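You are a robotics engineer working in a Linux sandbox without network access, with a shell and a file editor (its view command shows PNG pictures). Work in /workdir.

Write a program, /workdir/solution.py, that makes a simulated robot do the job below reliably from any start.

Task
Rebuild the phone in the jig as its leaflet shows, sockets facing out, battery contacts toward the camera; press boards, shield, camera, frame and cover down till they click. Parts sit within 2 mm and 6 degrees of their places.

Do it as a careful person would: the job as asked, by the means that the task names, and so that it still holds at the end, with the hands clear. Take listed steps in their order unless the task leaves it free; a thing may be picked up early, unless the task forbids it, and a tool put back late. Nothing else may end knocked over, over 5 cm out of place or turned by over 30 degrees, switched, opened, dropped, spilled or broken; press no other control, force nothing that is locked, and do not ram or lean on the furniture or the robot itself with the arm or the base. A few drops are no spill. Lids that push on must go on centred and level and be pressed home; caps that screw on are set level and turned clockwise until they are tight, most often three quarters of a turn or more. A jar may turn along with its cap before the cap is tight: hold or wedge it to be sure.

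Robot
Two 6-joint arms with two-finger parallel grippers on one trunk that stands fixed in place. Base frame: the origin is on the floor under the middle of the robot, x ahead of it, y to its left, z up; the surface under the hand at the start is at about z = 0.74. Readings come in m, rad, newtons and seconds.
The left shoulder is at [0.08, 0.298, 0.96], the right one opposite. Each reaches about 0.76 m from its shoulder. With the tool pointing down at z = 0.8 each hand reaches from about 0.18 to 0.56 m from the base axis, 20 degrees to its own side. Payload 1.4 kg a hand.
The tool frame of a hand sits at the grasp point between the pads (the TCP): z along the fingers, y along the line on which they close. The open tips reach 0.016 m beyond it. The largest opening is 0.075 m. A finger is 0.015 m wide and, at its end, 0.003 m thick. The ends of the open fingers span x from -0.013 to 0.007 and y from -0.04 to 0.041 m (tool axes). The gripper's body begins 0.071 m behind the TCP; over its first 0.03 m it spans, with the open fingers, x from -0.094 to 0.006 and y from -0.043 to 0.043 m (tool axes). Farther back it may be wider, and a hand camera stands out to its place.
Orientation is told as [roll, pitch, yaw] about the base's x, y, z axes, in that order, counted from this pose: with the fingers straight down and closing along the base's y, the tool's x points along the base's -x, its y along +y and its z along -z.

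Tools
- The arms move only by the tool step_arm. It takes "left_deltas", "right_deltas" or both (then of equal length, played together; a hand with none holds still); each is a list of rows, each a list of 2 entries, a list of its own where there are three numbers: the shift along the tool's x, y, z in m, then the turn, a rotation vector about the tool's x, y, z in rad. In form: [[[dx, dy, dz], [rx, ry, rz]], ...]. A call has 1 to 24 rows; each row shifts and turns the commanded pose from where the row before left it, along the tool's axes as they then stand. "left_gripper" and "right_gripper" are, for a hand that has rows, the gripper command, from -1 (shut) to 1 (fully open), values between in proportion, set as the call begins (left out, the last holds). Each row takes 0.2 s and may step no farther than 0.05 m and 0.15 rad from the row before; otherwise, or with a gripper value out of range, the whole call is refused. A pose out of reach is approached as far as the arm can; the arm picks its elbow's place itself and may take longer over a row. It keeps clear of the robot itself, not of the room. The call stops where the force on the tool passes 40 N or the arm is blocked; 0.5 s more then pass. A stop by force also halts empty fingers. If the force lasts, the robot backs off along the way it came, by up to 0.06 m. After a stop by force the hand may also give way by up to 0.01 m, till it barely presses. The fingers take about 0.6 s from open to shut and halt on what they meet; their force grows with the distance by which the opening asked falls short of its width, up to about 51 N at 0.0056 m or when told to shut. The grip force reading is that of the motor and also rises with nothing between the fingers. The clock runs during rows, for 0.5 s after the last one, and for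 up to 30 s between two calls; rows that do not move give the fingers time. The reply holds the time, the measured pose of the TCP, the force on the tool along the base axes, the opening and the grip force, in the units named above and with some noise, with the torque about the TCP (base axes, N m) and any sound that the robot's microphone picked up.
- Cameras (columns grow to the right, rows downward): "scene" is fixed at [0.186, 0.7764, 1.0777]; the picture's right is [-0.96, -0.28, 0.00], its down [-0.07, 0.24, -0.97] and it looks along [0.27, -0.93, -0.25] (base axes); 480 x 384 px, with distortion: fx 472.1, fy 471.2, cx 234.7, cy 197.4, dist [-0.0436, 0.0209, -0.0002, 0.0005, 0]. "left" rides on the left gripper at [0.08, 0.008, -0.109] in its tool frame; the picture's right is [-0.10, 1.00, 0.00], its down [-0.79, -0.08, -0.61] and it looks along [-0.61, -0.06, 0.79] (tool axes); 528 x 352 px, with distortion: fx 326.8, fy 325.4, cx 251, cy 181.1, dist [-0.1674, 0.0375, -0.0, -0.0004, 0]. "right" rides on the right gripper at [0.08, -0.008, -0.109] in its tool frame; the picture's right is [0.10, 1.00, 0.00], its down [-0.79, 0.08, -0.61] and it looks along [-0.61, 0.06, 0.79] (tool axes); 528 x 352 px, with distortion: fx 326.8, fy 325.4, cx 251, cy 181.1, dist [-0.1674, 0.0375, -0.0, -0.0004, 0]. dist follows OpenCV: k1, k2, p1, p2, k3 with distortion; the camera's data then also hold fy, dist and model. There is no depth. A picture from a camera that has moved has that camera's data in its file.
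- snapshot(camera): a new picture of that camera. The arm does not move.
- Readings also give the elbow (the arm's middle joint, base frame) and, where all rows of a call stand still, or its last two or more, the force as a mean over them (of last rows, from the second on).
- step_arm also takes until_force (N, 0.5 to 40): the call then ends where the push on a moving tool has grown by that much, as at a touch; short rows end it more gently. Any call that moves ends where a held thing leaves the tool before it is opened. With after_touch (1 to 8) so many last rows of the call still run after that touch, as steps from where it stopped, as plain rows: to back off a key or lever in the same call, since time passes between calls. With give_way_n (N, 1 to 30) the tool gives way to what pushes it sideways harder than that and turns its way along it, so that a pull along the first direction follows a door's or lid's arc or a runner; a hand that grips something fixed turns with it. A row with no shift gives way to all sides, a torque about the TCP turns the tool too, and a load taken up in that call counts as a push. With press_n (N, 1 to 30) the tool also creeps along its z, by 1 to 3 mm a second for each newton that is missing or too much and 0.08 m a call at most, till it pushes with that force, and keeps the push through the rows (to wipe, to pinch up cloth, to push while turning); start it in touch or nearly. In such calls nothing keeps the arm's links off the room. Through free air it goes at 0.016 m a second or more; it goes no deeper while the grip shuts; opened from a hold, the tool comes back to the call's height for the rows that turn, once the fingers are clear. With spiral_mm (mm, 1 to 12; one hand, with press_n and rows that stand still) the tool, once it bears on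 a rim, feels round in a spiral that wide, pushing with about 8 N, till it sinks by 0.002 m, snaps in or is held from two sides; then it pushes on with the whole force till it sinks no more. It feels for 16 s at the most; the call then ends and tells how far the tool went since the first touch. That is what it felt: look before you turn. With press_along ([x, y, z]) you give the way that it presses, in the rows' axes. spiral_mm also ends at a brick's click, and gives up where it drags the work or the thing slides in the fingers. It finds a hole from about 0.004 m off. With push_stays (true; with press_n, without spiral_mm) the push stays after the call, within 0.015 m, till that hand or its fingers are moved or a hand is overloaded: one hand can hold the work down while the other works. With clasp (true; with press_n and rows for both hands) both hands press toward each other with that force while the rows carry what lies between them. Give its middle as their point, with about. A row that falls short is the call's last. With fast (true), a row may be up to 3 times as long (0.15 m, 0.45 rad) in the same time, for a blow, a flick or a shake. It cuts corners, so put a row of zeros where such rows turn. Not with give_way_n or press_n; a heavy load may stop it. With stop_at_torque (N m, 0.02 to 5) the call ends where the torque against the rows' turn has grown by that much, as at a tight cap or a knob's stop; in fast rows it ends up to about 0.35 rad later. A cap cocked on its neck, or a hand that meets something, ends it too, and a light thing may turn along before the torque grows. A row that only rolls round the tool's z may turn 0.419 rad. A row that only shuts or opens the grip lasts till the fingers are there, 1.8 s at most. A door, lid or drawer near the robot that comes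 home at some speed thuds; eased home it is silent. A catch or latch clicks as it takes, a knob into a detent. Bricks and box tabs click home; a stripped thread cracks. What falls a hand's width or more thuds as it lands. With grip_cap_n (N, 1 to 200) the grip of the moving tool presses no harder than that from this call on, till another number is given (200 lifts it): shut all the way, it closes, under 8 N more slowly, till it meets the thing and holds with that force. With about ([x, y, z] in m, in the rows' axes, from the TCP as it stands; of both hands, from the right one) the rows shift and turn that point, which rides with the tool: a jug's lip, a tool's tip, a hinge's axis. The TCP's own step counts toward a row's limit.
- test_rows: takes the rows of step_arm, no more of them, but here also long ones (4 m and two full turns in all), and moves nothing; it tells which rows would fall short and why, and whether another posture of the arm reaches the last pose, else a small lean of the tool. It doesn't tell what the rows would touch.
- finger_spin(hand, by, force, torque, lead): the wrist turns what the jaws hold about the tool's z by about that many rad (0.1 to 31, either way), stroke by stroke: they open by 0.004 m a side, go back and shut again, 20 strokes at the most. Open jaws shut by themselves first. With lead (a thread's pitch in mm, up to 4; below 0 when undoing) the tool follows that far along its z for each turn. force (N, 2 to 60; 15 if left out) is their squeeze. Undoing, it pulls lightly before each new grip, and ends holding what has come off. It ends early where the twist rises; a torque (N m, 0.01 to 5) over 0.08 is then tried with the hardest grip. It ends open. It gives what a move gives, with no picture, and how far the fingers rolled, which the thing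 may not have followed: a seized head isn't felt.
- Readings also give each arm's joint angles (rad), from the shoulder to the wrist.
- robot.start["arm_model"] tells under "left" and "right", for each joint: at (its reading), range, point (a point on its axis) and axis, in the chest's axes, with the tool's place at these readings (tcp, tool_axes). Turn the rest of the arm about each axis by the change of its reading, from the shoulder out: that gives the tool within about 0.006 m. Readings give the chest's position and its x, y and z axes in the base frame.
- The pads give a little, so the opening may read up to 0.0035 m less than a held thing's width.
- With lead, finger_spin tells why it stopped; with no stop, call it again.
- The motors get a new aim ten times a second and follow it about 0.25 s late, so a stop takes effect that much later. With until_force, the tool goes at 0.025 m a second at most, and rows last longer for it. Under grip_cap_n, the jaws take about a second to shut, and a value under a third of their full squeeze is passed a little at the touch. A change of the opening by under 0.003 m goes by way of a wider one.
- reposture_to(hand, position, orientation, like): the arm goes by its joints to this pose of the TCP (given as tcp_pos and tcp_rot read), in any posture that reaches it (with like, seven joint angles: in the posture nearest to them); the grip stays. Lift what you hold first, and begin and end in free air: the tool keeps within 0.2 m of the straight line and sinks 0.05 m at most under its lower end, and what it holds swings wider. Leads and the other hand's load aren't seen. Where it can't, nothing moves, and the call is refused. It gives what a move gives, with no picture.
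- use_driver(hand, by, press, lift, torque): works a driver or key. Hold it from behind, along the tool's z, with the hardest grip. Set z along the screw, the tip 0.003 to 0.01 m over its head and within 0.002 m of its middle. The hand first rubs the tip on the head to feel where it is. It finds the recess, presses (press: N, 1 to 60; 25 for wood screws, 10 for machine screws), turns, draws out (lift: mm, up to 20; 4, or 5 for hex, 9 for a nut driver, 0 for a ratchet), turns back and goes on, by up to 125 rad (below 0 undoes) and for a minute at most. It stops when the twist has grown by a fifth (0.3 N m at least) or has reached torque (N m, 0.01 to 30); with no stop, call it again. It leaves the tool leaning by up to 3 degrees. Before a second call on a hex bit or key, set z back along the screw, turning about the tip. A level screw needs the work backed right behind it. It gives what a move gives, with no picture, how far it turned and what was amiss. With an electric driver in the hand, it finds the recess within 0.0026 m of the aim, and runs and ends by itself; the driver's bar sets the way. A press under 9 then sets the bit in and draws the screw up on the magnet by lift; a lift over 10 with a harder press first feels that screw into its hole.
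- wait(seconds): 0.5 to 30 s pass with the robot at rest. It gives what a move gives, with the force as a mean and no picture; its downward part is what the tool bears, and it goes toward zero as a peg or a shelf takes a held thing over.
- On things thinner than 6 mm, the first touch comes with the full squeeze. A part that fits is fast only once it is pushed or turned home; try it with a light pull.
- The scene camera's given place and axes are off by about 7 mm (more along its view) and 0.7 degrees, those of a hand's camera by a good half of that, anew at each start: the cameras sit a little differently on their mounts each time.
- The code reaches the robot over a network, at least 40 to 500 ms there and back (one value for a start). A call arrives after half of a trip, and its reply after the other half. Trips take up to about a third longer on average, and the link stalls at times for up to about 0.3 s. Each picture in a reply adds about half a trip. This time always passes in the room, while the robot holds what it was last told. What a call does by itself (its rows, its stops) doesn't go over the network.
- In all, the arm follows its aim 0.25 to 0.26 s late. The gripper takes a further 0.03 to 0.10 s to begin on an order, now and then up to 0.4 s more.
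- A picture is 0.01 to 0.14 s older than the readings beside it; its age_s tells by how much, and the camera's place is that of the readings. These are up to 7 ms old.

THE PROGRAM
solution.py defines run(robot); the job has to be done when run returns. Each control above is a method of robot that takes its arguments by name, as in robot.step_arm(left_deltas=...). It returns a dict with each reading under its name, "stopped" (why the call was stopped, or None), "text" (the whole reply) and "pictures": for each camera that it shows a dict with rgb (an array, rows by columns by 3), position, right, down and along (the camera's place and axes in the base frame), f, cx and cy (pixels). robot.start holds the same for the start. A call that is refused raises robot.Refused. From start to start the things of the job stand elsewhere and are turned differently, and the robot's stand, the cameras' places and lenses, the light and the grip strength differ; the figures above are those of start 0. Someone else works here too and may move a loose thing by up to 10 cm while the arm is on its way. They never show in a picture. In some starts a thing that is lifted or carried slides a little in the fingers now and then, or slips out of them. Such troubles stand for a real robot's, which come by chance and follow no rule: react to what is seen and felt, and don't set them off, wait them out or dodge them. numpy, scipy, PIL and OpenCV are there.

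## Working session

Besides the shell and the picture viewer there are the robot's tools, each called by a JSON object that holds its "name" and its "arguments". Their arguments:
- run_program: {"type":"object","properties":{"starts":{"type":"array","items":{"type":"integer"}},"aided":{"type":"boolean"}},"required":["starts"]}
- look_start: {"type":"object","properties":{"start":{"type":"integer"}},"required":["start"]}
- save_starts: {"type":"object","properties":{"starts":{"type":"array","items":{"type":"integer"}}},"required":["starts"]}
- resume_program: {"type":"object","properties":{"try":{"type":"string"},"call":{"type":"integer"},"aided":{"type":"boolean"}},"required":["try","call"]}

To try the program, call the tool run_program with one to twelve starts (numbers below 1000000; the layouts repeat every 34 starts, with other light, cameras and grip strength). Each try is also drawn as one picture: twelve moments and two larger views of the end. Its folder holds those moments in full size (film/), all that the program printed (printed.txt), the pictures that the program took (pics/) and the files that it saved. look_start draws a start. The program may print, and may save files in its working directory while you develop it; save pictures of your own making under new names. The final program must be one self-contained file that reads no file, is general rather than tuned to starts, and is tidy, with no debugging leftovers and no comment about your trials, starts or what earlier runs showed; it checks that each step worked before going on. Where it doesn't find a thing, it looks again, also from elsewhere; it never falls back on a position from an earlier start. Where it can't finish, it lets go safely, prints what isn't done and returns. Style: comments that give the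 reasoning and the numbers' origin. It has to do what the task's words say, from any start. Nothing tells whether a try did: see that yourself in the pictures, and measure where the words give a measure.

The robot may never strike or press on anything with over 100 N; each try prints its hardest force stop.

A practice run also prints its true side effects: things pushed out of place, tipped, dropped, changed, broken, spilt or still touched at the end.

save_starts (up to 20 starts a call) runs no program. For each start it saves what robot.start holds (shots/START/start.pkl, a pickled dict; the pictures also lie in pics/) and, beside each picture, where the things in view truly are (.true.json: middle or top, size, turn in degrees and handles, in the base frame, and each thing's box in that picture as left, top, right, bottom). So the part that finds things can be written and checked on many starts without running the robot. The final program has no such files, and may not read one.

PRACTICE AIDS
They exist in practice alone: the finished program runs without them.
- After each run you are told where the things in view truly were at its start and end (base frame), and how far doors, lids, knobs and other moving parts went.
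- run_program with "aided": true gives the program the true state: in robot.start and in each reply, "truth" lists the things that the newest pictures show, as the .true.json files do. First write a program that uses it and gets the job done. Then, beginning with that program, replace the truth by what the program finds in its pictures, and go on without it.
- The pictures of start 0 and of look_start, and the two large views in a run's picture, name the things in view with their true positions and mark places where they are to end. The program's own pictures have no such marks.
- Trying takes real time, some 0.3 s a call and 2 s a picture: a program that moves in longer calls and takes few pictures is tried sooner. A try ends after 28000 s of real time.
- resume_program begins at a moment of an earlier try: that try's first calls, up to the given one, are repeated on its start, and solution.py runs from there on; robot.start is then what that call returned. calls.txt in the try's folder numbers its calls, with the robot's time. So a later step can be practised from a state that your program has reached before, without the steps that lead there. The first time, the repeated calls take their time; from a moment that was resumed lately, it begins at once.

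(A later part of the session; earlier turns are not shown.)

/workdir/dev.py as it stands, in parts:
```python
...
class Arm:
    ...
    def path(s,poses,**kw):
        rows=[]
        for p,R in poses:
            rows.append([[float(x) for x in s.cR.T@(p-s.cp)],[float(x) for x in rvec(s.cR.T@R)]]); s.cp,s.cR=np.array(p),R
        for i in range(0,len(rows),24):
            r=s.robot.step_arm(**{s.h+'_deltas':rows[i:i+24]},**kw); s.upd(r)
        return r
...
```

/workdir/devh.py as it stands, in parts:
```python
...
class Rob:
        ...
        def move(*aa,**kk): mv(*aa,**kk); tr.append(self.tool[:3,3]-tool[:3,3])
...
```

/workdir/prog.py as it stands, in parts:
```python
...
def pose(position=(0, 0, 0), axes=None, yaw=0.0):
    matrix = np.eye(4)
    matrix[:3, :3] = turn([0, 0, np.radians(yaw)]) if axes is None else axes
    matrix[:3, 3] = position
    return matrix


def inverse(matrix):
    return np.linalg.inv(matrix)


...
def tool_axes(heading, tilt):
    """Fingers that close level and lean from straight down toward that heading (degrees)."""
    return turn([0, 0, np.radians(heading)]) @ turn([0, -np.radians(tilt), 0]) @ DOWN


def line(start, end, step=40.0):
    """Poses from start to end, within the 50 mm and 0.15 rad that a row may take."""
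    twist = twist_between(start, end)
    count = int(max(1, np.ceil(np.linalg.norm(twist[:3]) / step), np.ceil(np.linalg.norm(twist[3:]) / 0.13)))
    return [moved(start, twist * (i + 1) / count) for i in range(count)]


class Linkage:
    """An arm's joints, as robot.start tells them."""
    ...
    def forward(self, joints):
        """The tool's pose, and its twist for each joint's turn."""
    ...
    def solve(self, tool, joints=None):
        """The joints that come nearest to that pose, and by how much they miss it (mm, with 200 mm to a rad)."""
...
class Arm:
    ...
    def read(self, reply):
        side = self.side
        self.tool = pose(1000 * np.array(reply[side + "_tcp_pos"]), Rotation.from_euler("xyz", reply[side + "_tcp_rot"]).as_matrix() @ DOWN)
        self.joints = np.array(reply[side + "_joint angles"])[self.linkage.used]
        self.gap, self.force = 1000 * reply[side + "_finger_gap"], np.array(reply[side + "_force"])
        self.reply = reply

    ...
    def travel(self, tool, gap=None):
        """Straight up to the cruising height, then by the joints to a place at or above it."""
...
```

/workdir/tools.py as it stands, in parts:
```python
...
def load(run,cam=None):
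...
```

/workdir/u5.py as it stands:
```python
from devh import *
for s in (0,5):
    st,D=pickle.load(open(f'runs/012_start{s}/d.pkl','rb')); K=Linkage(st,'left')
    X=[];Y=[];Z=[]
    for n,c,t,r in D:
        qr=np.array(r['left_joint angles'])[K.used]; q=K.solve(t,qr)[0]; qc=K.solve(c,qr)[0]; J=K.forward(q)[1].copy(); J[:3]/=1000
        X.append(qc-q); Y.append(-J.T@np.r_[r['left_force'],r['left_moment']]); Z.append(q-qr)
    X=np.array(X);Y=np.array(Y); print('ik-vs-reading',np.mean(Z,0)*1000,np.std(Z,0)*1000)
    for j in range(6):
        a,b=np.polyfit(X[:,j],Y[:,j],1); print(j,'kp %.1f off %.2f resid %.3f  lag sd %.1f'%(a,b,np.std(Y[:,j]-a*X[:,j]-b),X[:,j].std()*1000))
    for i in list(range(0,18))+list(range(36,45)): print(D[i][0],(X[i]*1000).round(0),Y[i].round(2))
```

View /workdir/v/a.png

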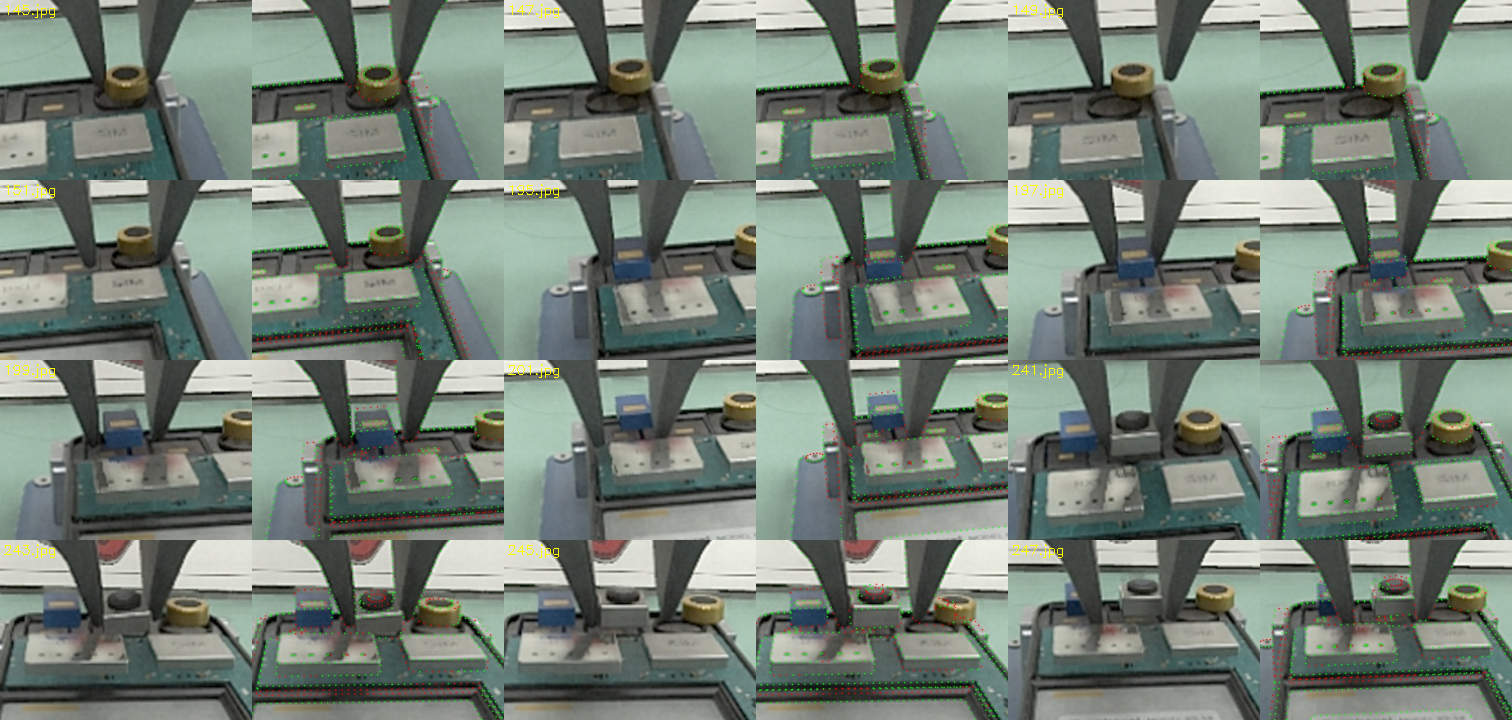

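```bash
cd /workdir; python3 u5.py
```

```text
ik-vs-reading [ 0.09 -1.35  2.43 -1.21  0.07  0.38] [0.67 1.47 2.78 1.87 0.76 0.91]
0 kp -8.2 off -0.08 resid 0.322  lag sd 2.7
1 kp -30.8 off -0.13 resid 0.732  lag sd 20.7
2 kp 53.0 off -1.01 resid 1.185  lag sd 19.8
3 kp -66.1 off -0.83 resid 1.290  lag sd 11.9
4 kp 2.5 off 0.02 resid 0.098  lag sd 7.3
5 kp -12.4 off -0.05 resid 0.105  lag sd 4.9
v2.6 [  1. -17.  37. -24.   4.   5.] [-0.38  0.39  0.65  0.61  0.15 -0.07]
v2.6 [  2. -23.  37. -24.   4.   4.] [ 0.21  1.37  1.75  1.45 -0.07 -0.06]
v2.6 [  1. -24.  41. -26.   4.   3.] [-0.43  0.94  1.6   1.53  0.13 -0.12]
v2.6 [  1. -29.  37. -23.   3.   3.] [-0.05  0.81  1.55  1.57  0.05 -0.13]
v2.6 [  1. -30.  38. -26.   4.   3.] [ 0.08  0.8   1.17  1.06  0.01 -0.07]
v2.6 [  1. -31.  35. -25.   3.   2.] [-0.1  -0.26  0.18  0.4   0.06 -0.  ]
v2.6 [  1. -29.  42. -27.   3.   4.] [ 0.59  0.63  0.78  0.63 -0.16  0.01]
v2.6 [  2. -30.  37. -25.   4.   4.] [-0.52  1.16  1.4   1.12  0.16 -0.09]
v2.6 [  4. -32.  37. -25.   3.   4.] [ 0.31 -0.34 -0.45 -0.39 -0.07  0.06]
v7 [  2. -34.  46. -28.   3.   4.] [-0.42  1.21  1.33  1.    0.13 -0.11]
v7 [  2. -31.  46. -29.   4.   4.] [-0.16  0.45  0.65  0.58  0.07 -0.03]
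v7 [  2. -35.  39. -28.   4.   3.] [-0.07  0.88  1.32  1.21  0.04 -0.1 ]
v7 [  2. -35.  33. -23.   4.   3.] [-0.09  1.25  1.88  1.7   0.01 -0.14]
v7 [  2. -38.  54. -35.   4.   4.] [-0.04  0.9   1.57  1.55  0.02 -0.1 ]
v7 [  4. -36.  42. -25.   4.   3.] [-0.17  1.38  2.49  2.47  0.04 -0.22]
v7 [  4. -35.  35. -22.   5.   3.] [-0.01  0.97  1.68  1.64  0.02 -0.14]
v7 [  4. -35.  44. -28.   3.   4.] [-0.09 -0.31 -0.34 -0.26  0.03 -0.03]
v7 [  0. -34.  32. -23.   3.   3.] [-0.18 -1.13 -1.28 -0.99  0.04  0.12]
d2.6 [ -1.   6.   7. -12.  -9.  -7.] [-0.07 -0.74 -1.33 -1.3   0.    0.08]
d2.6 [ -2.   7.   6.  -8. -10. -10.] [ 0.3  -0.67 -1.07 -1.   -0.12  0.12]
d2.6 [ -2.   3.  12.  -7. -15.  -4.] [-0.26 -0.17 -0.27 -0.25  0.08 -0.05]
d2.6 [ -2.  13. -10.   4. -10.  -3.] [-0.05 -1.5  -2.65 -2.55 -0.01  0.2 ]
d2.6 [ -2.   3.   9. -14. -13.  -9.] [-0.26 -0.75 -1.86 -2.01  0.03  0.15]
d2.6 [ -3.   7.   1.  -1. -12.  -8.] [ 0.45 -0.78 -1.61 -1.63 -0.15  0.17]
d2.6 [ -2.   5.   6.  -6. -10. -10.] [-0.19  0.63  0.69  0.49 -0.   -0.07]
d2.6 [ -2.   1.  16.  -7. -10.  -2.] [-0.04  0.83  1.3   1.18 -0.02 -0.16]
d2.6 [-2.  8.  4. -7. -9. -6.] [-0.46  0.43  0.65  0.57  0.12 -0.18]
ik-vs-reading [-0.24  0.39  0.06 -0.36 -0.03 -0.24] [0.69 1.53 3.06 2.23 0.88 1.03]
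0 kp 6.6 off -0.00 resid 0.267  lag sd 2.8
1 kp -0.4 off -0.27 resid 0.979  lag sd 7.1
2 kp 8.7 off -0.86 resid 1.388  lag sd 17.4
3 kp 16.0 off -0.57 resid 1.231  lag sd 12.4
4 kp 0.7 off 0.00 resid 0.079  lag sd 7.2
5 kp -2.0 off 0.04 resid 0.108  lag sd 5.2
v2.6 [ 2. 12.  4. -2.  4.  2.] [ 0.38  0.28 -0.06 -0.29 -0.1   0.09]
v2.6 [ 3.  9.  6. -4.  6.  4.] [ 0.05 -1.03 -1.69 -1.57  0.04  0.15]
v2.6 [ 2. 11.  9. -5.  5.  2.] [-0.17  0.45  0.04 -0.26  0.05  0.05]
v2.6 [ 2.  9. 15. -8.  5.  3.] [-0.31  1.63  1.28  0.61  0.08 -0.03]
v2.6 [ 2.  9. 13. -9.  6.  2.] [ 0.4   0.88  1.43  1.31 -0.09 -0.12]
v2.6 [ 2. 13. -1.  2.  6.  4.] [ 0.12  0.42  0.33  0.15 -0.   -0.  ]
v2.6 [ 2.  8. 11. -6.  4.  4.] [ 0.39 -0.24 -0.66 -0.74 -0.08  0.1 ]
v2.6 [ 4.  6. 18. -9.  5.  4.] [ 0.35  0.28 -0.27 -0.55 -0.08  0.04]
v2.6 [  1.   2.  21. -11.   4.   3.] [ 0.1   0.23  0.19  0.09 -0.01 -0.02]
v7 [ 2.  2. 16. -4.  6.  4.] [-0.02  1.93  2.19  1.64  0.02 -0.12]
v7 [  2.  -2.  30. -13.   5.   2.] [ 0.35  0.72  0.69  0.44 -0.11 -0.01]
v7 [  3.  -2.  42. -20.   5.   4.] [-0.26  0.6   0.31  0.01  0.14 -0.02]
v7 [ 3. -3. 25. -9.  6.  3.] [ 0.31  0.52  0.54  0.36 -0.08 -0.02]
v7 [ 3. -0. 13. -5.  5.  4.] [-0.26  0.92  1.52  1.42  0.11 -0.15]
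v7 [  4.  -3.  29. -13.   6.   4.] [-0.22 -0.34 -1.1  -1.28  0.09  0.07]
v7 [  1.  -3.  25. -14.   4.   3.] [-0.28  0.95  1.16  0.92  0.11 -0.07]
v7 [  4.  -2.  23. -10.   5.   4.] [-0.33  1.11  0.71  0.2   0.11 -0.02]
v7 [ 3.  1. 11. -5.  6.  4.] [-0.37  0.96  0.74  0.33  0.12 -0.1 ]
d2.6 [ -2.   2.  10. -15. -10. -11.] [-0.03 -0.69 -1.52 -1.6   0.01  0.08]
d2.6 [ -1.  -3.  22. -24.  -5. -10.] [ 0.36 -1.94 -2.99 -2.76 -0.12  0.17]
d2.6 [-1. 10.  0. -4. -7. -8.] [-0.19  1.29  1.09  0.58  0.08 -0.13]
d2.6 [-1. 13. -5. -6. -5. -3.] [-0.24 -1.72 -2.33 -1.97  0.08  0.08]
d2.6 [ -2.   7.   0. -13.  -6.  -3.] [ 0.25 -1.05 -1.61 -1.48 -0.08  0.09]
d2.6 [  0.  -6.  23. -22.  -3.  -0.] [-0.45 -1.43 -2.43 -2.34  0.08  0.13]
d2.6 [ -2.   4.  11. -14.  -8.  -5.] [-0.05  0.57  0.5   0.27 -0.   -0.09]
d2.6 [ -2.   9.   7.  -9. -12.  -5.] [-0.43 -0.11 -0.51 -0.61  0.12 -0.  ]
d2.6 [ -3.   6.   7. -12. -14. -11.] [-0.24 -0.73 -1.93 -2.11  0.03  0.17]
```

```bash
cd /workdir; cat runs/012_start0/printed.txt | cut -c1-200; cat > exp4.py <<'EOF'
from devh import *
def run(robot):
    R=Rob(robot); L=Arm(R,'left'); Rr=Arm(R,'right'); Rr.travel(pose([230,-400,930],tool_axes(0,0)))
    D=[]
    T=pose([530,60,850],tool_axes(0,32)); L.travel(T); L.move(line(L.command,T)); K=L.linkage; q0=K.solve(T)[0]; print(q0)
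    def at(dq): return K.forward(q0+dq)[0]@inverse(K.forward(q0)[0])@T
    def go(tag,dq,n=1):
        L.move(line(L.command,at(dq),49)*1+[at(dq)]*(n-1)); D.append((tag,dq,L.command,L.tool,L.reply))
    ks=list(range(0,16))+list(range(14,-16,-1))+list(range(-14,11))
    for k in ks: go('all',np.array([1.5,2,-2,2,2,2])*1e-3*k)
    for i in range(4):
        L.read(R.wait(seconds=3)); D.append(('wait',D[-1][1],L.command,L.tool,L.reply))
    base=D[-1][1]
    for j in (1,2,3):
        for k in list(range(0,8))+list(range(6,-9,-1))+list(range(-7,1)):
            go(f'j{j}',base+np.eye(6)[j]*4e-3*k)
    pickle.dump((R.start,q0,D),open('d.pkl','wb'))
EOF
cat > solution.py <<'EOF'
import sys; sys.path.insert(0,'/workdir')
from exp4 import run
EOF
```

```text
up [ 0.   -0.11 -3.75  3.86  0.   -0.  ]
diag [-0.33  0.02  0.7   0.   -0.    0.  ]
v2.6 mean [-0.36  0.74 -4.96] sd [0.57 0.69 2.06] | q [ -1.7  28.6 -38.2  25.3  -3.4  -3.4] [0.9 3.3 2.3 1.2 0.7 0.5]
v7 mean [-0.67  1.43 -7.62] sd [0.99 0.65 2.02] | q [ -2.6  34.9 -40.6  26.7  -3.8  -3.3] [1.4 2.  7.4 4.2 0.8 0.6]
v28 mean [ 0.86  0.65 -4.5 ] sd [0.81 0.71 2.17] | q [ -2.4  26.2 -34.7  18.5  -2.8  -3.4] [0.9 2.2 5.4 2.2 0.7 0.8]
v45 mean [-0.06  1.34 -7.95] sd [1.76 1.37 4.2 ] | q [ -2.8  39.3 -47.9  29.   -3.2  -3.9] [ 1.3 12.6 13.4 10.8  0.5  0.6]
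d2.6 mean [ 0.96 -0.03  4.66] sd [0.79 0.58 0.61] | q [ 2.1 -6.2 -5.3  5.6 11.1  6.6] [0.4 3.8 7.9 5.  2.  3.1]
d7 mean [ 1.21 -0.45  4.75] sd [1.42 0.75 2.16] | q [ 2.6 -4.9 -8.   5.7 10.8  5.2] [ 0.5  5.9 14.3  6.3  1.8  2.6]
d28 mean [ 1.15 -0.54  7.4 ] sd [1.35 0.84 0.95] | q [  2.3 -16.    3.8  -0.6   8.3   1.7] [ 0.7  6.7 14.1  5.2  1.3  1.9]
d1 mean [3.24 2.5  8.84] sd [0.91 1.54 2.6 ] | q [ -3.5  -2.5 -28.6  23.5  12.8   7.1] [ 3.1  5.1 13.2 10.7  3.   2.1]
```

{"name": "run_program", "arguments": {"starts": [0], "aided": true}}

```text
start 0: the program ran to its end; ended at 166 s after 171 calls; force stops 0; side effects: none; picture: runs/015_start0/film.png
truly, at the start (base frame, m): blue earphone socket middle [0.48, 0.293, 0.756], turned -121.0 degrees; round gold buzzer motor middle [0.431, 0.211, 0.756], turned -121.0 degrees; black ringer speaker middle [0.4, 0.25, 0.756], turned -121.0 degrees; slim black battery middle [0.437, -0.091, 0.757], turned -30.0 degrees; teal logic board middle [0.521, 0.257, 0.756], turned -121.0 degrees; silver shield cover middle [0.494, 0.18, 0.753], turned -121.0 degrees; square camera module middle [0.455, 0.252, 0.758], turned -121.0 degrees; green port board middle [0.433, 0.305, 0.756], turned -121.0 degrees; white middle frame middle [0.549, -0.102, 0.755], turned -120.0 degrees; red back cover middle [0.502, -0.181, 0.755], turned -120.0 degrees; white parts board middle [0.463, 0.238, 0.747], turned -121.0 degrees; cracked display middle [0.453, 0.453, 0.756], turned -90.0 degrees; black spares board middle [0.453, 0.453, 0.747], turned -90.0 degrees; grey parts board middle [0.503, -0.129, 0.749], turned -120.0 degrees; stripped grey chassis middle [0.523, 0.048, 0.767], turned -90.0 degrees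; red scrap tray middle [0.578, 0.438, 0.75], turned -90.0 degrees
truly, at the end (base frame, m): blue earphone socket middle [0.48, 0.293, 0.756], turned -121.0 degrees; round gold buzzer motor middle [0.431, 0.211, 0.756], turned -121.0 degrees; black ringer speaker middle [0.4, 0.25, 0.756], turned -121.0 degrees; slim black battery middle [0.437, -0.091, 0.757], turned -30.0 degrees; teal logic board middle [0.521, 0.257, 0.756], turned -121.0 degrees; silver shield cover middle [0.494, 0.18, 0.753], turned -121.0 degrees; square camera module middle [0.455, 0.252, 0.758], turned -121.0 degrees; green port board middle [0.433, 0.305, 0.756], turned -121.0 degrees; white middle frame middle [0.549, -0.102, 0.755], turned -120.0 degrees; red back cover middle [0.502, -0.181, 0.755], turned -120.0 degrees; stripped grey chassis middle [0.523, 0.048, 0.767], turned -90.0 degrees; white parts board middle [0.463, 0.238, 0.747], turned -121.0 degrees; grey parts board middle [0.503, -0.129, 0.749], turned -120.0 degrees; phone rebuild leaflet middle [0.782, -0.071, 0.873], turned -96.0 degrees; red scrap tray middle [0.578, 0.438, 0.75], turned -90.0 degrees; cracked display middle [0.453, 0.453, 0.756], turned -90.0 degrees
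[0.52 0.78 1.31 0.56 1.84 0.45]
```

```bash
cd /workdir; cat > u6.py <<'EOF'
from devh import *
st,q0,D=pickle.load(open('runs/015_start0/d.pkl','rb')); K=Linkage(st,'left')
for n,dq,c,t,r in D:
    qr=np.array(r['left_joint angles'])[K.used]; q=K.solve(t,qr)[0]; J=K.forward(q)[1].copy(); J[:3]/=1000
    print(n,' '.join('%3.0f'%x for x in dq*1000),'|',' '.join('%5.1f'%x for x in (q-q0)*1000),'|',' '.join('%3.0f'%x for x in (qr-q0)*1000),'|',' '.join('%5.1f'%x for x in r['left_force']),'|',' '.join('%5.2f'%x for x in r['left_moment']))
EOF
python3 u6.py
```

```text
all   0   0  -0   0   0   0 |  -2.9 -16.0  12.6   6.9  -7.9  -5.0 |  -3 -15  12   8  -8  -3 |  -3.1   1.4   0.6 |  0.01  0.06 -0.07
all   2   2  -2   2   2   2 |  -2.3 -12.9  10.0   7.0  -6.7  -2.6 |  -2 -12   8   8  -8  -3 |  -3.5   4.3   0.0 |  0.00  0.06 -0.03
all   3   4  -4   4   4   4 |  -2.2 -12.8   9.5   7.5  -6.6  -2.4 |  -2 -12   8   8  -8  -3 |  -3.9   2.0   0.6 | -0.01  0.04 -0.05
all   5   6  -6   6   6   6 |  -0.5 -13.2  11.7   3.3  -6.8  -1.7 |  -2 -12   8   7  -6  -2 |  -3.0   2.5   0.8 | -0.01  0.04 -0.03
all   6   8  -8   8   8   8 |   4.3  -5.7   5.6   7.3   4.0   1.3 |   4  -5   5   7   3  -0 |  -3.6   3.0   0.0 | -0.03  0.02 -0.07
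all   8  10 -10  10  10  10 |   3.7  -6.8   7.2   5.7   1.9   0.5 |   4  -5   5   7   3  -0 |  -3.5   1.7   0.1 |  0.01  0.02 -0.02
all   9  12 -12  12  12  12 |   5.4  -3.5   4.3   7.6   4.1   2.5 |   5  -3   5   7   3   2 |  -3.6   2.1   1.1 |  0.04  0.06 -0.02
all  10  14 -14  14  14  14 |   6.4   7.4 -15.0  19.9   5.0   4.5 |   7   8 -14  19   4   4 |  -3.2   2.7   0.1 | -0.01 -0.01 -0.06
all  12  16 -16  16  16  16 |   7.8   7.0 -13.8  17.7   4.3   5.3 |   9   8 -14  19   4   5 |  -0.6   0.6   0.6 |  0.00  0.04 -0.07
all  14  18 -18  18  18  18 |   7.7   7.9 -15.3  19.2   3.8   5.4 |   9   8 -14  19   4   5 |  -1.3   1.3   1.0 | -0.03  0.07 -0.04
all  15  20 -20  20  20  20 |  10.2   8.3 -14.5  20.3  10.5  14.1 |  11   9 -14  19  10  14 |  -5.9   3.4  -0.3 | -0.01 -0.02 -0.11
all  16  22 -22  22  22  22 |  11.9   8.7 -15.2  20.1   9.5  15.4 |  12   9 -14  19  11  16 |  -0.5   0.8   0.2 |  0.01  0.01 -0.06
all  18  24 -24  24  24  24 |  12.6  10.3 -15.2  20.5  11.2  16.6 |  12  11 -14  19  11  16 |  -5.8   3.7   0.6 | -0.03 -0.01 -0.08
all  20  26 -26  26  26  26 |  15.1  16.3 -25.4  28.1  17.6  16.2 |  14  18 -28  31  18  17 |   0.2   1.4   0.3 |  0.03  0.00 -0.06
all  21  28 -28  28  28  28 |  16.6  18.1 -28.5  29.4  17.4  17.5 |  16  20 -28  31  18  19 |  -1.5   2.0   0.2 | -0.01  0.03 -0.06
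all  22  30 -30  30  30  30 |  17.1  18.5 -29.8  31.4  19.4  20.0 |  18  20 -30  31  20  19 |  -1.3   0.5  -0.5 |  0.00  0.02 -0.03
all  21  28 -28  28  28  28 |  17.3  18.8 -30.0  31.3  19.5  20.1 |  18  20 -30  31  20  19 |  -1.1   1.9   0.1 | -0.05  0.05 -0.03
all  20  26 -26  26  26  26 |  17.0  18.3 -29.1  30.8  19.4  19.8 |  18  20 -30  31  20  19 |  -2.3   1.7  -0.3 | -0.02  0.01 -0.03
all  18  24 -24  24  24  24 |  17.0  18.9 -30.2  31.3  19.4  19.9 |  18  20 -30  31  20  19 |  -2.1   2.1  -0.1 | -0.02  0.00 -0.05
all  16  22 -22  22  22  22 |  16.6  18.6 -30.4  31.7  19.2  19.5 |  16  18 -30  31  20  19 |  -1.5   1.8  -0.1 | -0.06  0.01 -0.06
all  15  20 -20  20  20  20 |  13.7  19.1 -26.2  23.8  19.7  18.7 |  14  20 -26  22  18  17 |  -1.9   1.1   0.3 |  0.00  0.00  0.05
all  14  18 -18  18  18  18 |  14.8  18.9 -26.2  24.0  19.8  18.8 |  14  18 -25  22  20  19 |   1.7  -0.6   0.1 |  0.00  0.01 -0.01
all  12  16 -16  16  16  16 |  14.0  18.3 -25.2  23.3  19.4  18.0 |  14  18 -25  22  20  17 |  -1.3   0.5   0.8 |  0.03  0.02  0.01
all  10  14 -14  14  14  14 |  13.3  18.6 -25.6  23.6  19.5  18.3 |  14  18 -25  22  20  17 |  -1.5   1.1   0.3 | -0.01 -0.01  0.01
all   9  12 -12  12  12  12 |  12.4  18.4 -25.2  23.2  19.1  17.5 |  12  18 -25  22  18  17 |   0.3  -0.2   0.3 | -0.02 -0.02  0.03
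all   8  10 -10  10  10  10 |   9.7  18.0 -16.7   9.3  12.5  13.6 |  11  18 -16  10  13  14 |   3.4  -1.3  -0.4 |  0.00  0.04  0.02
all   6   8  -8   8   8   8 |  10.1  18.2 -16.8   9.7  13.6  14.1 |  11  18 -16  10  15  14 |   1.9  -2.2  -0.7 | -0.01 -0.02  0.03
all   5   6  -6   6   6   6 |   9.2  18.0 -16.5   9.3  13.2  13.2 |   9  18 -16  10  15  14 |   2.4  -1.9   0.0 | -0.02  0.01  0.06
all   3   4  -4   4   4   4 |   8.8  17.4 -16.1   9.5  13.0  12.9 |   9  18 -16  10  15  14 |   2.0  -1.6   0.0 | -0.04 -0.02  0.03
all   2   2  -2   2   2   2 |   4.6  17.1  -8.7   4.8   6.5   7.4 |   4  18  -9   3   6   7 |  -1.9  -0.3  -0.7 | -0.03 -0.05  0.06
all   0   0  -0   0   0   0 |   4.6  15.6  -6.3   2.5   8.3   8.8 |   4  18  -9   3   8   9 |   1.4  -0.9  -0.4 |  0.01 -0.02  0.05
all  -2  -2   2  -2  -2  -2 |   1.9  16.2  -6.8   1.7   7.0   6.2 |   2  18  -9   3   8   7 |   1.5  -1.7  -0.7 | -0.01 -0.03  0.06
all  -3  -4   4  -4  -4  -4 |   1.7  15.7  -6.8   2.2   7.0   6.0 |   2  16  -9   3   8   7 |   3.1  -2.5  -1.0 |  0.03 -0.03  0.05
all  -5  -6   6  -6  -6  -6 |  -0.8   6.3  12.3 -12.7   1.3   2.5 |  -2   8   8 -11   1   2 |   6.0  -4.6  -0.6 |  0.03  0.02  0.05
all  -6  -8   8  -8  -8  -8 |  -1.8   6.0  14.2 -14.5   0.8   1.6 |  -2   9   8 -11   1   2 |   2.4  -0.9  -0.6 |  0.01 -0.05  0.05
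all  -8 -10  10 -10 -10 -10 |  -4.3   7.4  11.5 -12.0  -1.2  -0.2 |  -3   9  10 -11   1  -0 |   0.9  -1.2  -0.6 |  0.03 -0.06  0.06
all  -9 -12  12 -12 -12 -12 |  -5.1   5.6  13.7 -14.2  -0.3  -0.4 |  -5   8  10 -11   1  -0 |   2.9  -1.8  -0.2 |  0.00  0.01  0.08
all -10 -14  14 -14 -14 -14 |  -7.8   1.1  13.3 -12.9  -5.1  -2.9 |  -7   2  10 -11  -4  -2 |   3.2  -2.2  -0.2 |  0.02  0.02  0.05
all -12 -16  16 -16 -16 -16 |  -8.3   1.8  12.4 -11.9  -3.6  -3.1 |  -9   2  10 -11  -4  -3 |   1.5  -2.0  -0.1 |  0.03 -0.02  0.04
all -14 -18  18 -18 -18 -18 |  -9.5   1.3  11.6 -10.9  -4.2  -4.2 | -10   2  10 -11  -4  -5 |   3.3  -3.2  -0.9 | -0.04  0.01  0.05
all -15 -20  20 -20 -20 -20 | -13.2  -4.4  17.7 -17.9 -12.9 -15.0 | -14  -3  15 -16 -13 -16 |   4.8  -4.1  -1.1 |  0.03  0.00  0.04
all -16 -22  22 -22 -22 -22 | -14.7  -3.2  15.3 -15.1 -14.5 -15.8 | -14  -3  15 -16 -13 -16 |   3.4  -1.8   0.1 |  0.01 -0.02  0.03
all -18 -24  24 -24 -24 -24 | -15.5  -4.3  17.1 -17.9 -14.0 -17.0 | -16  -3  15 -16 -15 -17 |   3.5  -2.5  -1.4 |  0.00 -0.03  0.06
all -20 -26  26 -26 -26 -26 | -17.4  -7.3  18.2 -18.2 -18.6 -19.2 | -17  -6  17 -18 -18 -19 |   3.4  -2.6  -0.5 |  0.02  0.02  0.06
all -21 -28  28 -28 -28 -28 | -17.4  -7.3  18.2 -18.2 -18.6 -19.2 | -17  -6  17 -18 -18 -19 |   3.8  -2.9  -1.0 |  0.01  0.03  0.04
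all -22 -30  30 -30 -30 -30 | -18.3  -7.8  19.0 -18.7 -19.0 -19.9 | -19  -6  17 -18 -18 -21 |   2.6  -2.4  -1.3 |  0.01  0.01  0.05
all -21 -28  28 -28 -28 -28 | -18.3  -7.9  18.8 -18.4 -19.0 -19.9 | -19  -6  19 -18 -18 -21 |   2.6  -2.4  -1.5 |  0.00 -0.01  0.04
all -20 -26  26 -26 -26 -26 | -17.8  -7.7  18.9 -18.6 -18.8 -19.5 | -17  -6  19 -18 -18 -19 |   3.1  -2.2   0.0 |  0.02 -0.01  0.02
all -18 -24  24 -24 -24 -24 | -17.8  -7.8  18.7 -18.3 -18.8 -19.5 | -17  -6  19 -18 -18 -19 |   3.2  -2.1  -0.9 |  0.03  0.00  0.08
all -16 -22  22 -22 -22 -22 | -17.4  -7.3  18.2 -18.2 -18.6 -19.2 | -17  -6  19 -19 -18 -19 |   2.9  -2.5   0.7 |  0.06  0.02  0.02
all -15 -20  20 -20 -20 -20 | -15.6  -8.4  20.9 -19.9 -18.7 -19.4 | -16  -6  19 -18 -17 -19 |   1.9  -2.1  -0.5 |  0.01 -0.01  0.00
all -14 -18  18 -18 -18 -18 | -13.1  -7.3  18.6 -16.7 -17.1 -18.5 | -14  -6  19 -18 -17 -17 |  -0.9   0.2   0.0 | -0.02  0.00 -0.02
all -12 -16  16 -16 -16 -16 | -13.2 -10.3  23.3 -22.1 -17.6 -19.4 | -14  -6  19 -18 -17 -19 |   5.8  -3.9  -1.8 |  0.02  0.05 -0.03
all -10 -14  14 -14 -14 -14 | -13.6  -8.9  22.0 -21.0 -17.3 -17.8 | -14  -6  21 -19 -17 -19 |   3.8  -1.8   0.1 |  0.00  0.05 -0.01
all  -9 -12  12 -12 -12 -12 | -12.9  -7.8  20.7 -19.6 -17.4 -18.6 | -12  -6  21 -19 -17 -17 |   1.5  -1.6   0.2 |  0.00  0.00 -0.02
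all  -8 -10  10 -10 -10 -10 | -10.5  -7.0  19.8 -14.9 -12.6 -15.4 | -10  -6  21 -16 -11 -16 |  -1.6   1.6  -0.4 | -0.03 -0.03 -0.03
all  -6  -8   8  -8  -8  -8 | -10.4  -6.9  19.2 -14.4 -12.5 -15.3 | -10  -6  21 -16 -11 -16 |  -1.1   0.9  -0.5 | -0.03  0.02  0.00
all  -5  -6   6  -6  -6  -6 |  -7.8  -6.4  19.4 -14.6 -11.3 -12.9 |  -9  -6  19 -16 -11 -14 |  -0.9   0.2  -1.4 |  0.01  0.01 -0.07
all  -3  -4   4  -4  -4  -4 |  -7.2  -8.0  21.7 -17.0 -10.2 -12.9 |  -9  -6  19 -16 -11 -14 |  -1.4   0.9  -0.7 | -0.03  0.00 -0.04
all  -2  -2   2  -2  -2  -2 |  -7.6  -6.8   7.5  -2.8 -12.5 -10.4 |  -7  -6   7  -2 -11 -10 |  -1.9   3.0  -0.4 | -0.03 -0.03 -0.07
all   0   0  -0   0   0   0 |  -5.9  -7.2   8.1  -2.9 -12.1  -8.0 |  -5  -6   7  -2 -11  -9 |  -1.4   1.4   0.4 | -0.01  0.02 -0.03
all   2   2  -2   2   2   2 |  -5.9  -7.2   8.1  -2.9 -12.1  -8.0 |  -5  -6   7  -2 -11  -9 |  -1.5   1.7  -0.6 | -0.03  0.05 -0.03
all   3   4  -4   4   4   4 |   0.5  -5.3   4.6  -0.4  -1.1  -5.8 |  -0  -5   7  -2  -1  -5 |  -1.2   1.3  -0.4 | -0.03  0.00 -0.04
all   5   6  -6   6   6   6 |   1.0  -4.6   3.6   0.6  -2.1  -3.5 |   2  -5   7  -2  -1  -5 |  -2.3   2.3   0.9 |  0.01  0.04 -0.06
all   6   8  -8   8   8   8 |   2.1  -4.7   2.5   2.9   2.5  -2.3 |   2  -5   3   2   1  -3 |  -3.3   1.9  -0.2 |  0.02 -0.02 -0.07
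all   8  10 -10  10  10  10 |   2.2  -2.2   0.7   1.3   0.7  -2.4 |   2  -1  -0   2   1  -2 |  -2.0   2.3   0.2 |  0.00 -0.02 -0.07
all   9  12 -12  12  12  12 |   5.5  -1.6   0.8   1.4   2.3   0.6 |   5  -1  -0   2   1  -0 |  -3.8   2.5   0.1 | -0.01  0.01 -0.03
all  10  14 -14  14  14  14 |   5.7  -1.4   0.4   1.6   2.4   0.8 |   5  -1  -0   2   1  -0 |  -2.9   1.9   0.6 | -0.01  0.00 -0.07
all  12  16 -16  16  16  16 |   8.6   1.3  -2.3   3.4   8.0  10.5 |   9   1  -0   2   8  11 |  -2.9   2.0  -0.2 | -0.07  0.02 -0.05
all  14  18 -18  18  18  18 |   8.7  10.9 -21.4  24.2   7.5  12.7 |   9  11 -19  22   8  12 |  -6.7   5.4   0.6 | -0.04 -0.04 -0.08
all  15  20 -20  20  20  20 |  10.1  10.9 -20.6  22.9   8.7  13.8 |  11  11 -21  22   8  12 |   1.0  -1.3   0.1 |  0.00  0.02 -0.06
wait  15  20 -20  20  20  20 |  10.2  11.6 -21.4  23.4   7.3  12.3 |  11  13 -21  22   8  14 |  -2.6   2.4   0.1 | -0.01  0.04 -0.03
wait  15  20 -20  20  20  20 |  10.6  12.2 -22.0  23.5   7.5  12.6 |  11  13 -21  22   8  14 |  -2.8   1.9  -0.1 | -0.04 -0.01 -0.07
wait  15  20 -20  20  20  20 |  10.8  12.4 -22.4  23.7   7.6  12.8 |  11  13 -21  22  10  14 |  -1.8   0.9   0.9 | -0.04  0.01 -0.01
wait  15  20 -20  20  20  20 |  11.3  11.4 -19.5  21.0   8.3  13.1 |  12  13 -23  22  10  14 |  -2.6   1.1  -0.1 |  0.01  0.05 -0.03
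j1  15  20 -20  20  20  20 |  11.3  11.4 -19.5  21.0   8.3  13.1 |  12  13 -23  22  10  14 |  -1.5   1.7   0.4 |  0.01  0.00 -0.03
j1  15  24 -20  20  20  20 |  11.6  12.6 -20.7  22.0   8.0  13.6 |  12  15 -21  22  10  14 |  -1.0   0.9   0.8 | -0.02  0.06 -0.06
j1  15  28 -20  20  20  20 |  10.5  15.4 -22.1  25.5   8.4  13.9 |  11  16 -21  24   8  14 |  -6.1   4.9   0.0 | -0.03 -0.04  0.03
j1  15  32 -20  20  20  20 |  11.6  20.7 -21.8  25.7   8.4  13.0 |  12  22 -21  26  10  14 |  -0.5   1.0   1.2 |  0.00  0.08 -0.07
j1  15  36 -20  20  20  20 |  12.0  20.2 -19.2  19.5   9.4  13.9 |  12  22 -21  22  10  14 |  -0.8   0.2   1.0 |  0.00  0.07 -0.07
j1  15  40 -20  20  20  20 |  11.9  27.4 -23.1  26.2   8.5  13.9 |  12  29 -25  28  10  14 |  -2.8   1.8   0.0 | -0.03  0.04 -0.04
j1  15  44 -20  20  20  20 |  12.0  28.1 -23.3  23.9   9.4  15.2 |  12  29 -25  24  10  14 |   1.3  -1.3   1.2 | -0.02  0.06 -0.03
j1  15  48 -20  20  20  20 |  11.9  37.2 -22.5  23.5   8.0  14.2 |  12  39 -23  24  10  14 |  -2.0   1.9   0.5 | -0.03  0.01 -0.01
j1  15  44 -20  20  20  20 |  12.4  38.0 -23.9  25.3  10.0  14.8 |  12  39 -25  26  10  16 |  -3.8   2.2   0.6 | -0.02 -0.01 -0.01
j1  15  40 -20  20  20  20 |  11.3  38.2 -25.2  29.7   7.7  14.7 |  11  39 -25  29  10  14 |  -2.4   1.8  -0.3 |  0.00  0.01  0.00
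j1  15  36 -20  20  20  20 |  12.2  38.5 -26.6  25.2   9.9  15.8 |  12  37 -25  24  10  16 |   0.8  -0.7   1.0 |  0.00  0.02 -0.06
j1  15  32 -20  20  20  20 |  12.4  37.5 -25.7  25.3  10.0  16.0 |  12  37 -25  26  10  16 |   0.4  -1.5   1.0 | -0.04  0.05 -0.03
j1  15  28 -20  20  20  20 |  12.7  37.2 -23.9  23.9  10.1  16.2 |  12  37 -25  26  10  16 |  -3.0   2.5  -0.5 |  0.00  0.01 -0.07
j1  15  24 -20  20  20  20 |  13.1  35.1 -24.1  26.2  17.0  15.0 |  14  36 -25  28  17  16 |   2.8  -0.5   0.0 | -0.03  0.08 -0.06
j1  15  20 -20  20  20  20 |  13.2  36.7 -27.6  30.0  16.2  15.5 |  14  37 -25  28  17  16 |  -1.0   0.8  -0.8 | -0.03  0.00 -0.05
j1  15  16 -20  20  20  20 |  12.9  33.6 -22.9  20.3  16.1  15.8 |  12  36 -25  21  17  16 |   3.8  -0.3  -0.7 | -0.01  0.03 -0.05
j1  15  12 -20  20  20  20 |  13.2  34.0 -24.4  22.9  16.7  16.5 |  12  36 -25  22  17  16 |   1.3  -0.5  -1.3 |  0.00  0.00 -0.03
j1  15   8 -20  20  20  20 |  12.4  30.0 -24.6  21.1  16.3  15.1 |  12  30 -25  21  17  16 |   3.7  -1.9  -0.7 |  0.01  0.01 -0.01
j1  15   4 -20  20  20  20 |  13.0  27.3 -23.5  20.3  16.1  15.8 |  12  29 -25  22  17  16 |   1.7  -0.9  -1.8 |  0.00 -0.04  0.02
j1  15   0 -20  20  20  20 |  12.5  22.8 -25.9  23.6  15.6  19.5 |  12  23 -25  22  17  19 |   3.9  -1.7  -0.7 | -0.02  0.01 -0.01
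j1  15  -4 -20  20  20  20 |  12.9  15.7 -24.4  21.4  16.3  19.5 |  12  16 -25  21  17  17 |   3.9  -2.8  -0.7 | -0.01 -0.01 -0.08
j1  15  -8 -20  20  20  20 |  12.9  15.8 -25.0  24.1  16.2  18.3 |  12  16 -25  24  17  19 |   1.3   0.1  -1.0 | -0.03 -0.03 -0.04
j1  15 -12 -20  20  20  20 |  12.8  13.3 -25.9  24.9  15.8  18.4 |  12  13 -25  24  17  17 |   0.9  -1.5  -1.9 | -0.04  0.00 -0.05
j1  15  -8 -20  20  20  20 |  12.5  12.3 -22.7  20.8  16.6  17.7 |  12  13 -25  22  17  17 |   2.3  -1.3  -0.8 |  0.02  0.04 -0.04
j1  15  -4 -20  20  20  20 |  13.6  12.6 -23.6  21.7  17.1  18.7 |  14  13 -25  22  18  19 |   2.1  -1.6  -0.2 |  0.00  0.02 -0.07
j1  15   0 -20  20  20  20 |  12.7  12.5 -23.1  21.0  16.7  17.9 |  12  13 -23  22  17  17 |   2.1  -1.4   0.2 |  0.01  0.04  0.01
j1  15   4 -20  20  20  20 |  14.2  12.7 -19.8  18.6  18.7  18.6 |  14  15 -21  19  18  19 |  -0.8   0.5  -1.0 | -0.03 -0.01 -0.01
j1  15   8 -20  20  20  20 |  13.3  13.8 -20.2  21.4  16.4  18.7 |  12  15 -19  21  17  19 |  -2.5   1.2  -0.3 | -0.02 -0.06  0.01
j1  15  12 -20  20  20  20 |  13.5  13.8 -21.0  22.3  16.5  18.9 |  14  15 -19  21  18  19 |   0.9  -0.1   0.2 | -0.02  0.04  0.02
j1  15  16 -20  20  20  20 |  13.2  14.3 -20.6  21.3  16.4  18.6 |  14  15 -19  21  18  19 |  -0.4   0.0   0.0 |  0.01  0.00 -0.02
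j1  15  20 -20  20  20  20 |  14.7  14.5 -20.4  21.9  18.4  19.3 |  14  15 -19  21  18  19 |  -2.2   1.3   0.0 | -0.02  0.02 -0.04
j2  15  20 -20  20  20  20 |  14.6  14.9 -21.1  22.2  18.3  19.2 |  14  15 -19  21  18  19 |  -1.7   1.7   0.2 | -0.03  0.02 -0.04
j2  15  20 -16  20  20  20 |  11.0  14.8 -18.6  18.5  15.8  17.5 |  12  15 -19  19  18  19 |  -4.6   2.7   0.9 |  0.01 -0.01  0.01
j2  15  20 -12  20  20  20 |  12.9  13.7 -17.4  18.6  18.5  18.4 |  12  15 -19  21  18  19 |   0.6  -0.4   0.7 |  0.01  0.02  0.00
j2  15  20  -8  20  20  20 |  13.6  14.1 -15.6  22.8  17.4  18.2 |  14  15 -16  24  18  19 |  -0.2   0.5   0.8 | -0.05  0.01 -0.07
j2  15  20  -4  20  20  20 |  14.4  14.0 -10.9  21.4  19.1  18.8 |  14  15 -11  21  18  19 |   1.6  -1.7   1.2 |  0.01  0.07  0.02
j2  15  20   0  20  20  20 |  14.2  13.3  -2.0  18.9  18.9  19.3 |  14  15  -4  21  18  19 |   1.8  -1.0   2.1 |  0.04  0.04 -0.02
j2  15  20   4  20  20  20 |  13.3  13.9  -2.7  20.4  17.2  18.0 |  12  16  -4  21  18  19 |   1.6  -1.2  -0.1 |  0.02  0.06  0.00
j2  15  20   8  20  20  20 |  14.2  15.9  -0.8  21.2  19.3  20.9 |  14  16   1  19  18  19 |  -1.2   0.9   1.0 |  0.00 -0.06  0.00
j2  15  20   4  20  20  20 |  13.6  14.9   1.8  19.5  19.0  20.3 |  12  16   1  21  18  19 |  -1.3   1.0   0.4 | -0.01 -0.06  0.01
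j2  15  20   0  20  20  20 |  13.3  15.2  -3.3  21.7  18.5  18.5 |  14  15  -2  21  18  19 |   0.9  -0.8   0.6 |  0.03  0.05  0.00
j2  15  20  -4  20  20  20 |  13.2  15.0  -1.8  20.3  18.5  18.5 |  14  16  -2  22  18  19 |  -3.7   3.1   0.3 |  0.01 -0.03 -0.01
j2  15  20  -8  20  20  20 |  13.7  14.7  -3.5  20.6  19.6  18.4 |  12  16  -5  22  18  19 |  -4.8   3.4  -0.1 | -0.03 -0.05  0.03
j2  15  20 -12  20  20  20 |  13.1  14.5 -11.7  22.8  18.9  18.0 |  12  16 -12  24  18  17 |  -5.1   3.2  -0.7 | -0.04 -0.07  0.01
j2  15  20 -16  20  20  20 |  14.0  13.9 -13.6  23.6  18.0  18.3 |  14  15 -14  24  18  19 |  -0.8   1.0   0.5 |  0.03 -0.04 -0.03
j2  15  20 -20  20  20  20 |  13.4  14.4 -22.7  25.5  18.6  17.7 |  14  16 -25  28  18  17 |   1.9  -1.1   0.3 |  0.05  0.02  0.03
j2  15  20 -24  20  20  20 |  14.0  15.0 -22.8  25.3  18.9  18.3 |  14  16 -25  28  18  19 |  -2.3   1.7  -0.3 | -0.02  0.00  0.00
j2  15  20 -28  20  20  20 |  14.0  14.5 -31.3  25.1  17.2  16.7 |  14  16 -33  29  18  19 |   1.7   0.2   0.0 |  0.01  0.02 -0.05
j2  15  20 -32  20  20  20 |  13.4  16.1 -33.3  25.9  17.9  18.0 |  14  16 -33  28  18  19 |  -3.3   2.1   0.2 |  0.01  0.01 -0.02
j2  15  20 -36  20  20  20 |  14.3  14.9 -39.9  26.6  17.5  18.5 |  14  16 -42  28  18  17 |   2.3  -2.1   0.3 |  0.03  0.07  0.05
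j2  15  20 -40  20  20  20 |  13.5  15.4 -40.4  26.4  17.1  17.7 |  14  16 -42  28  18  19 |  -0.8  -0.1   0.2 |  0.00  0.04 -0.03
j2  15  20 -44  20  20  20 |  14.6  15.3 -44.1  26.3  18.6  19.2 |  14  16 -46  28  20  19 |   2.0  -0.4   0.8 |  0.04  0.04  0.00
j2  15  20 -48  20  20  20 |  12.9  15.7 -45.9  24.0  20.6  18.5 |  12  16 -47  26  20  17 |  -4.7   1.8   0.3 |  0.00  0.00  0.07
j2  15  20 -52  20  20  20 |  15.6  14.3 -49.4  26.3  22.4  20.1 |  16  16 -51  26  20  19 |  -0.5   0.7   0.1 |  0.03  0.07 -0.05
j2  15  20 -48  20  20  20 |  14.4  14.6 -49.3  24.8  20.0  18.7 |  14  16 -51  26  20  19 |  -0.9   0.1  -0.2 |  0.01  0.02 -0.02
j2  15  20 -44  20  20  20 |  15.2  17.2 -47.7  23.6  21.3  20.2 |  16  16 -46  21  20  19 |  -4.9   3.4   0.3 |  0.01 -0.05 -0.04
j2  15  20 -40  20  20  20 |  14.0  16.4 -45.5  21.8  20.7  19.2 |  14  16 -46  21  20  19 |   1.8  -0.8   1.2 |  0.01  0.02 -0.01
j2  15  20 -36  20  20  20 |  14.0  16.0 -43.4  20.4  18.8  18.3 |  14  16 -44  22  20  19 |  -0.7   1.4   0.0 | -0.03  0.00 -0.02
j2  15  20 -32  20  20  20 |  13.7  14.6 -34.7  18.1  19.5  17.8 |  14  16 -37  21  20  19 |   1.1  -1.6   1.1 | -0.01  0.02  0.00
j2  15  20 -28  20  20  20 |  13.6  15.5 -35.8  20.9  19.9  17.6 |  14  16 -37  22  20  19 |   1.5  -0.7   1.2 |  0.00  0.03  0.00
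j2  15  20 -24  20  20  20 |  14.3  17.5 -32.7  22.0  20.6  19.9 |  14  16 -32  21  20  19 |   2.2  -1.4   1.1 |  0.00 -0.01 -0.03
j2  15  20 -20  20  20  20 |  14.2  16.3 -29.0  19.3  20.5  18.1 |  14  18 -30  21  20  19 |   0.3  -0.7   1.5 |  0.01  0.01 -0.01
j3  15  20 -20  20  20  20 |  13.4  17.2 -30.8  21.4  18.3  17.7 |  14  18 -30  21  20  19 |   1.5   0.0   0.6 |  0.00  0.01  0.00
j3  15  20 -20  24  20  20 |  14.5  15.9 -22.8  19.1  20.1  18.1 |  14  18 -25  21  20  19 |   0.8   0.2   0.9 | -0.02  0.01 -0.05
j3  15  20 -20  28  20  20 |  13.8  17.1 -25.1  21.9  18.9  18.0 |  14  18 -25  21  20  19 |  -0.2  -0.1   1.1 |  0.01  0.01 -0.03
j3  15  20 -20  32  20  20 |  15.9  17.9 -17.9  25.4  20.6  20.3 |  16  18 -16  22  20  19 |  -3.6   2.3   1.1 | -0.02  0.02 -0.01
j3  15  20 -20  36  20  20 |  13.7  16.3 -15.7  27.4  19.2  17.5 |  14  18 -16  28  20  19 |   1.8  -1.2  -0.3 |  0.03  0.01 -0.02
j3  15  20 -20  40  20  20 |  13.7  17.3 -20.0  40.9  18.6  18.3 |  14  18 -19  40  20  19 |  -2.5   1.1   0.6 | -0.02 -0.01  0.00
j3  15  20 -20  44  20  20 |  15.0  16.1 -18.9  39.5  20.1  19.1 |  14  16 -19  42  20  19 |   2.6  -2.6  -0.5 |  0.02  0.06  0.00
j3  15  20 -20  48  20  20 |  13.4  18.6 -21.6  52.0  19.3  18.2 |  14  18 -19  50  20  19 |  -3.0   2.3  -0.6 | -0.02 -0.01  0.05
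j3  15  20 -20  44  20  20 |  13.2  18.7 -22.7  52.9  19.3  18.1 |  14  18 -19  50  20  19 |  -2.4   1.5  -1.1 | -0.01  0.01 -0.01
j3  15  20 -20  40  20  20 |  14.4  17.6 -22.4  49.3  19.8  18.0 |  14  18 -23  50  20  19 |  -2.7   2.2  -0.5 | -0.02 -0.04  0.02
j3  15  20 -20  36  20  20 |  11.6  17.8 -21.3  35.7  18.2  18.4 |  12  18 -21  35  20  17 |  -0.6   1.2   0.4 |  0.01  0.03  0.01
j3  15  20 -20  32  20  20 |  14.2  16.3 -19.4  35.5  18.4  19.0 |  14  18 -21  35  20  19 |  -2.0   0.4  -0.5 | -0.02 -0.02 -0.01
j3  15  20 -20  28  20  20 |  13.7  16.3 -19.0  34.9  18.2  18.5 |  14  18 -21  35  20  19 |  -3.1   1.1  -0.2 | -0.05 -0.02  0.02
j3  15  20 -20  24  20  20 |  11.9  17.2 -19.2  24.0  18.9  17.8 |  12  18 -19  24  20  17 |  -5.1   3.1  -1.0 | -0.06 -0.03  0.02
j3  15  20 -20  20  20  20 |  14.0  17.6 -20.3  27.5  19.8  18.6 |  14  18 -19  28  20  19 |  -2.5   1.8  -0.5 | -0.01 -0.04  0.02
j3  15  20 -20  16  20  20 |  14.4  15.9 -17.4  10.9  19.2  17.3 |  14  18 -19  14  20  19 |   3.4  -1.8   0.1 |  0.00  0.04  0.04
j3  15  20 -20  12  20  20 |  14.5  17.9 -19.7  13.5  21.0  18.9 |  14  18 -19  14  20  19 |   0.1   0.3  -0.1 |  0.02  0.02  0.00
j3  15  20 -20   8  20  20 |  14.6  19.0 -22.0  16.2  19.7  18.6 |  14  18 -19  14  20  19 |  -3.8   3.3  -0.1 | -0.01 -0.01  0.02
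j3  15  20 -20   4  20  20 |  12.3  17.2 -26.4  17.2  18.8  18.6 |  12  18 -26  15  20  17 |   0.6  -1.4   0.3 |  0.02  0.01  0.02
j3  15  20 -20   0  20  20 |  15.8  17.3 -19.5  -1.3  21.0  20.0 |  16  18 -19  -2  22  19 |   4.9  -3.0   0.4 |  0.02  0.08 -0.04
j3  15  20 -20  -4  20  20 |  14.9  17.9 -18.9  -0.5  20.6  19.8 |  16  18 -18  -2  20  19 |  -0.8   0.7  -0.4 | -0.04  0.00 -0.03
j3  15  20 -20  -8  20  20 |  15.4  16.5 -16.2  -3.5  21.7  19.8 |  16  18 -18  -2  20  19 |  -0.4   0.3  -0.3 | -0.01  0.01  0.00
j3  15  20 -20 -12  20  20 |  15.4  17.3 -20.4 -12.9  19.7  18.6 |  16  18 -21 -11  22  19 |   3.0  -1.4   0.7 |  0.01  0.05 -0.03
j3  15  20 -20  -8  20  20 |  15.2  18.7 -20.3   0.2  20.7  20.1 |  16  18 -19  -2  20  19 |  -5.6   3.9  -0.6 | -0.06 -0.02  0.00
j3  15  20 -20  -4  20  20 |  15.4  17.1 -18.5  -1.9  21.7  19.8 |  16  18 -19  -0  20  19 |  -1.1   1.4   0.6 |  0.00 -0.03  0.00
j3  15  20 -20   0  20  20 |  15.5  16.8 -18.7  -1.8  20.8  19.7 |  16  18 -19  -0  20  19 |   2.9  -1.0  -0.7 |  0.06  0.03 -0.07
j3  15  20 -20   4  20  20 |  14.5  17.6 -20.9  13.9  19.3  18.6 |  14  18 -21  14  20  19 |  -3.9   2.7   0.0 | -0.02 -0.04 -0.03
j3  15  20 -20   8  20  20 |  14.9  18.3 -23.3  15.8  19.5  19.0 |  16  18 -21  14  20  19 |   0.2   0.4   0.3 | -0.02  0.00  0.01
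j3  15  20 -20  12  20  20 |  15.8  16.9 -20.5  12.5  20.3  18.4 |  16  18 -21  14  20  19 |   5.2  -2.1   0.1 |  0.07  0.03 -0.05
j3  15  20 -20  16  20  20 |  15.6  16.7 -15.1  11.3  21.1  20.2 |  16  18 -16  12  20  19 |   0.4   0.7   0.6 |  0.00  0.02  0.00
j3  15  20 -20  20  20  20 |  15.8  16.6 -18.1  24.1  19.7  19.5 |  16  18 -18  24  20  19 |   3.5  -1.2   0.3 |  0.03  0.06 -0.04
```

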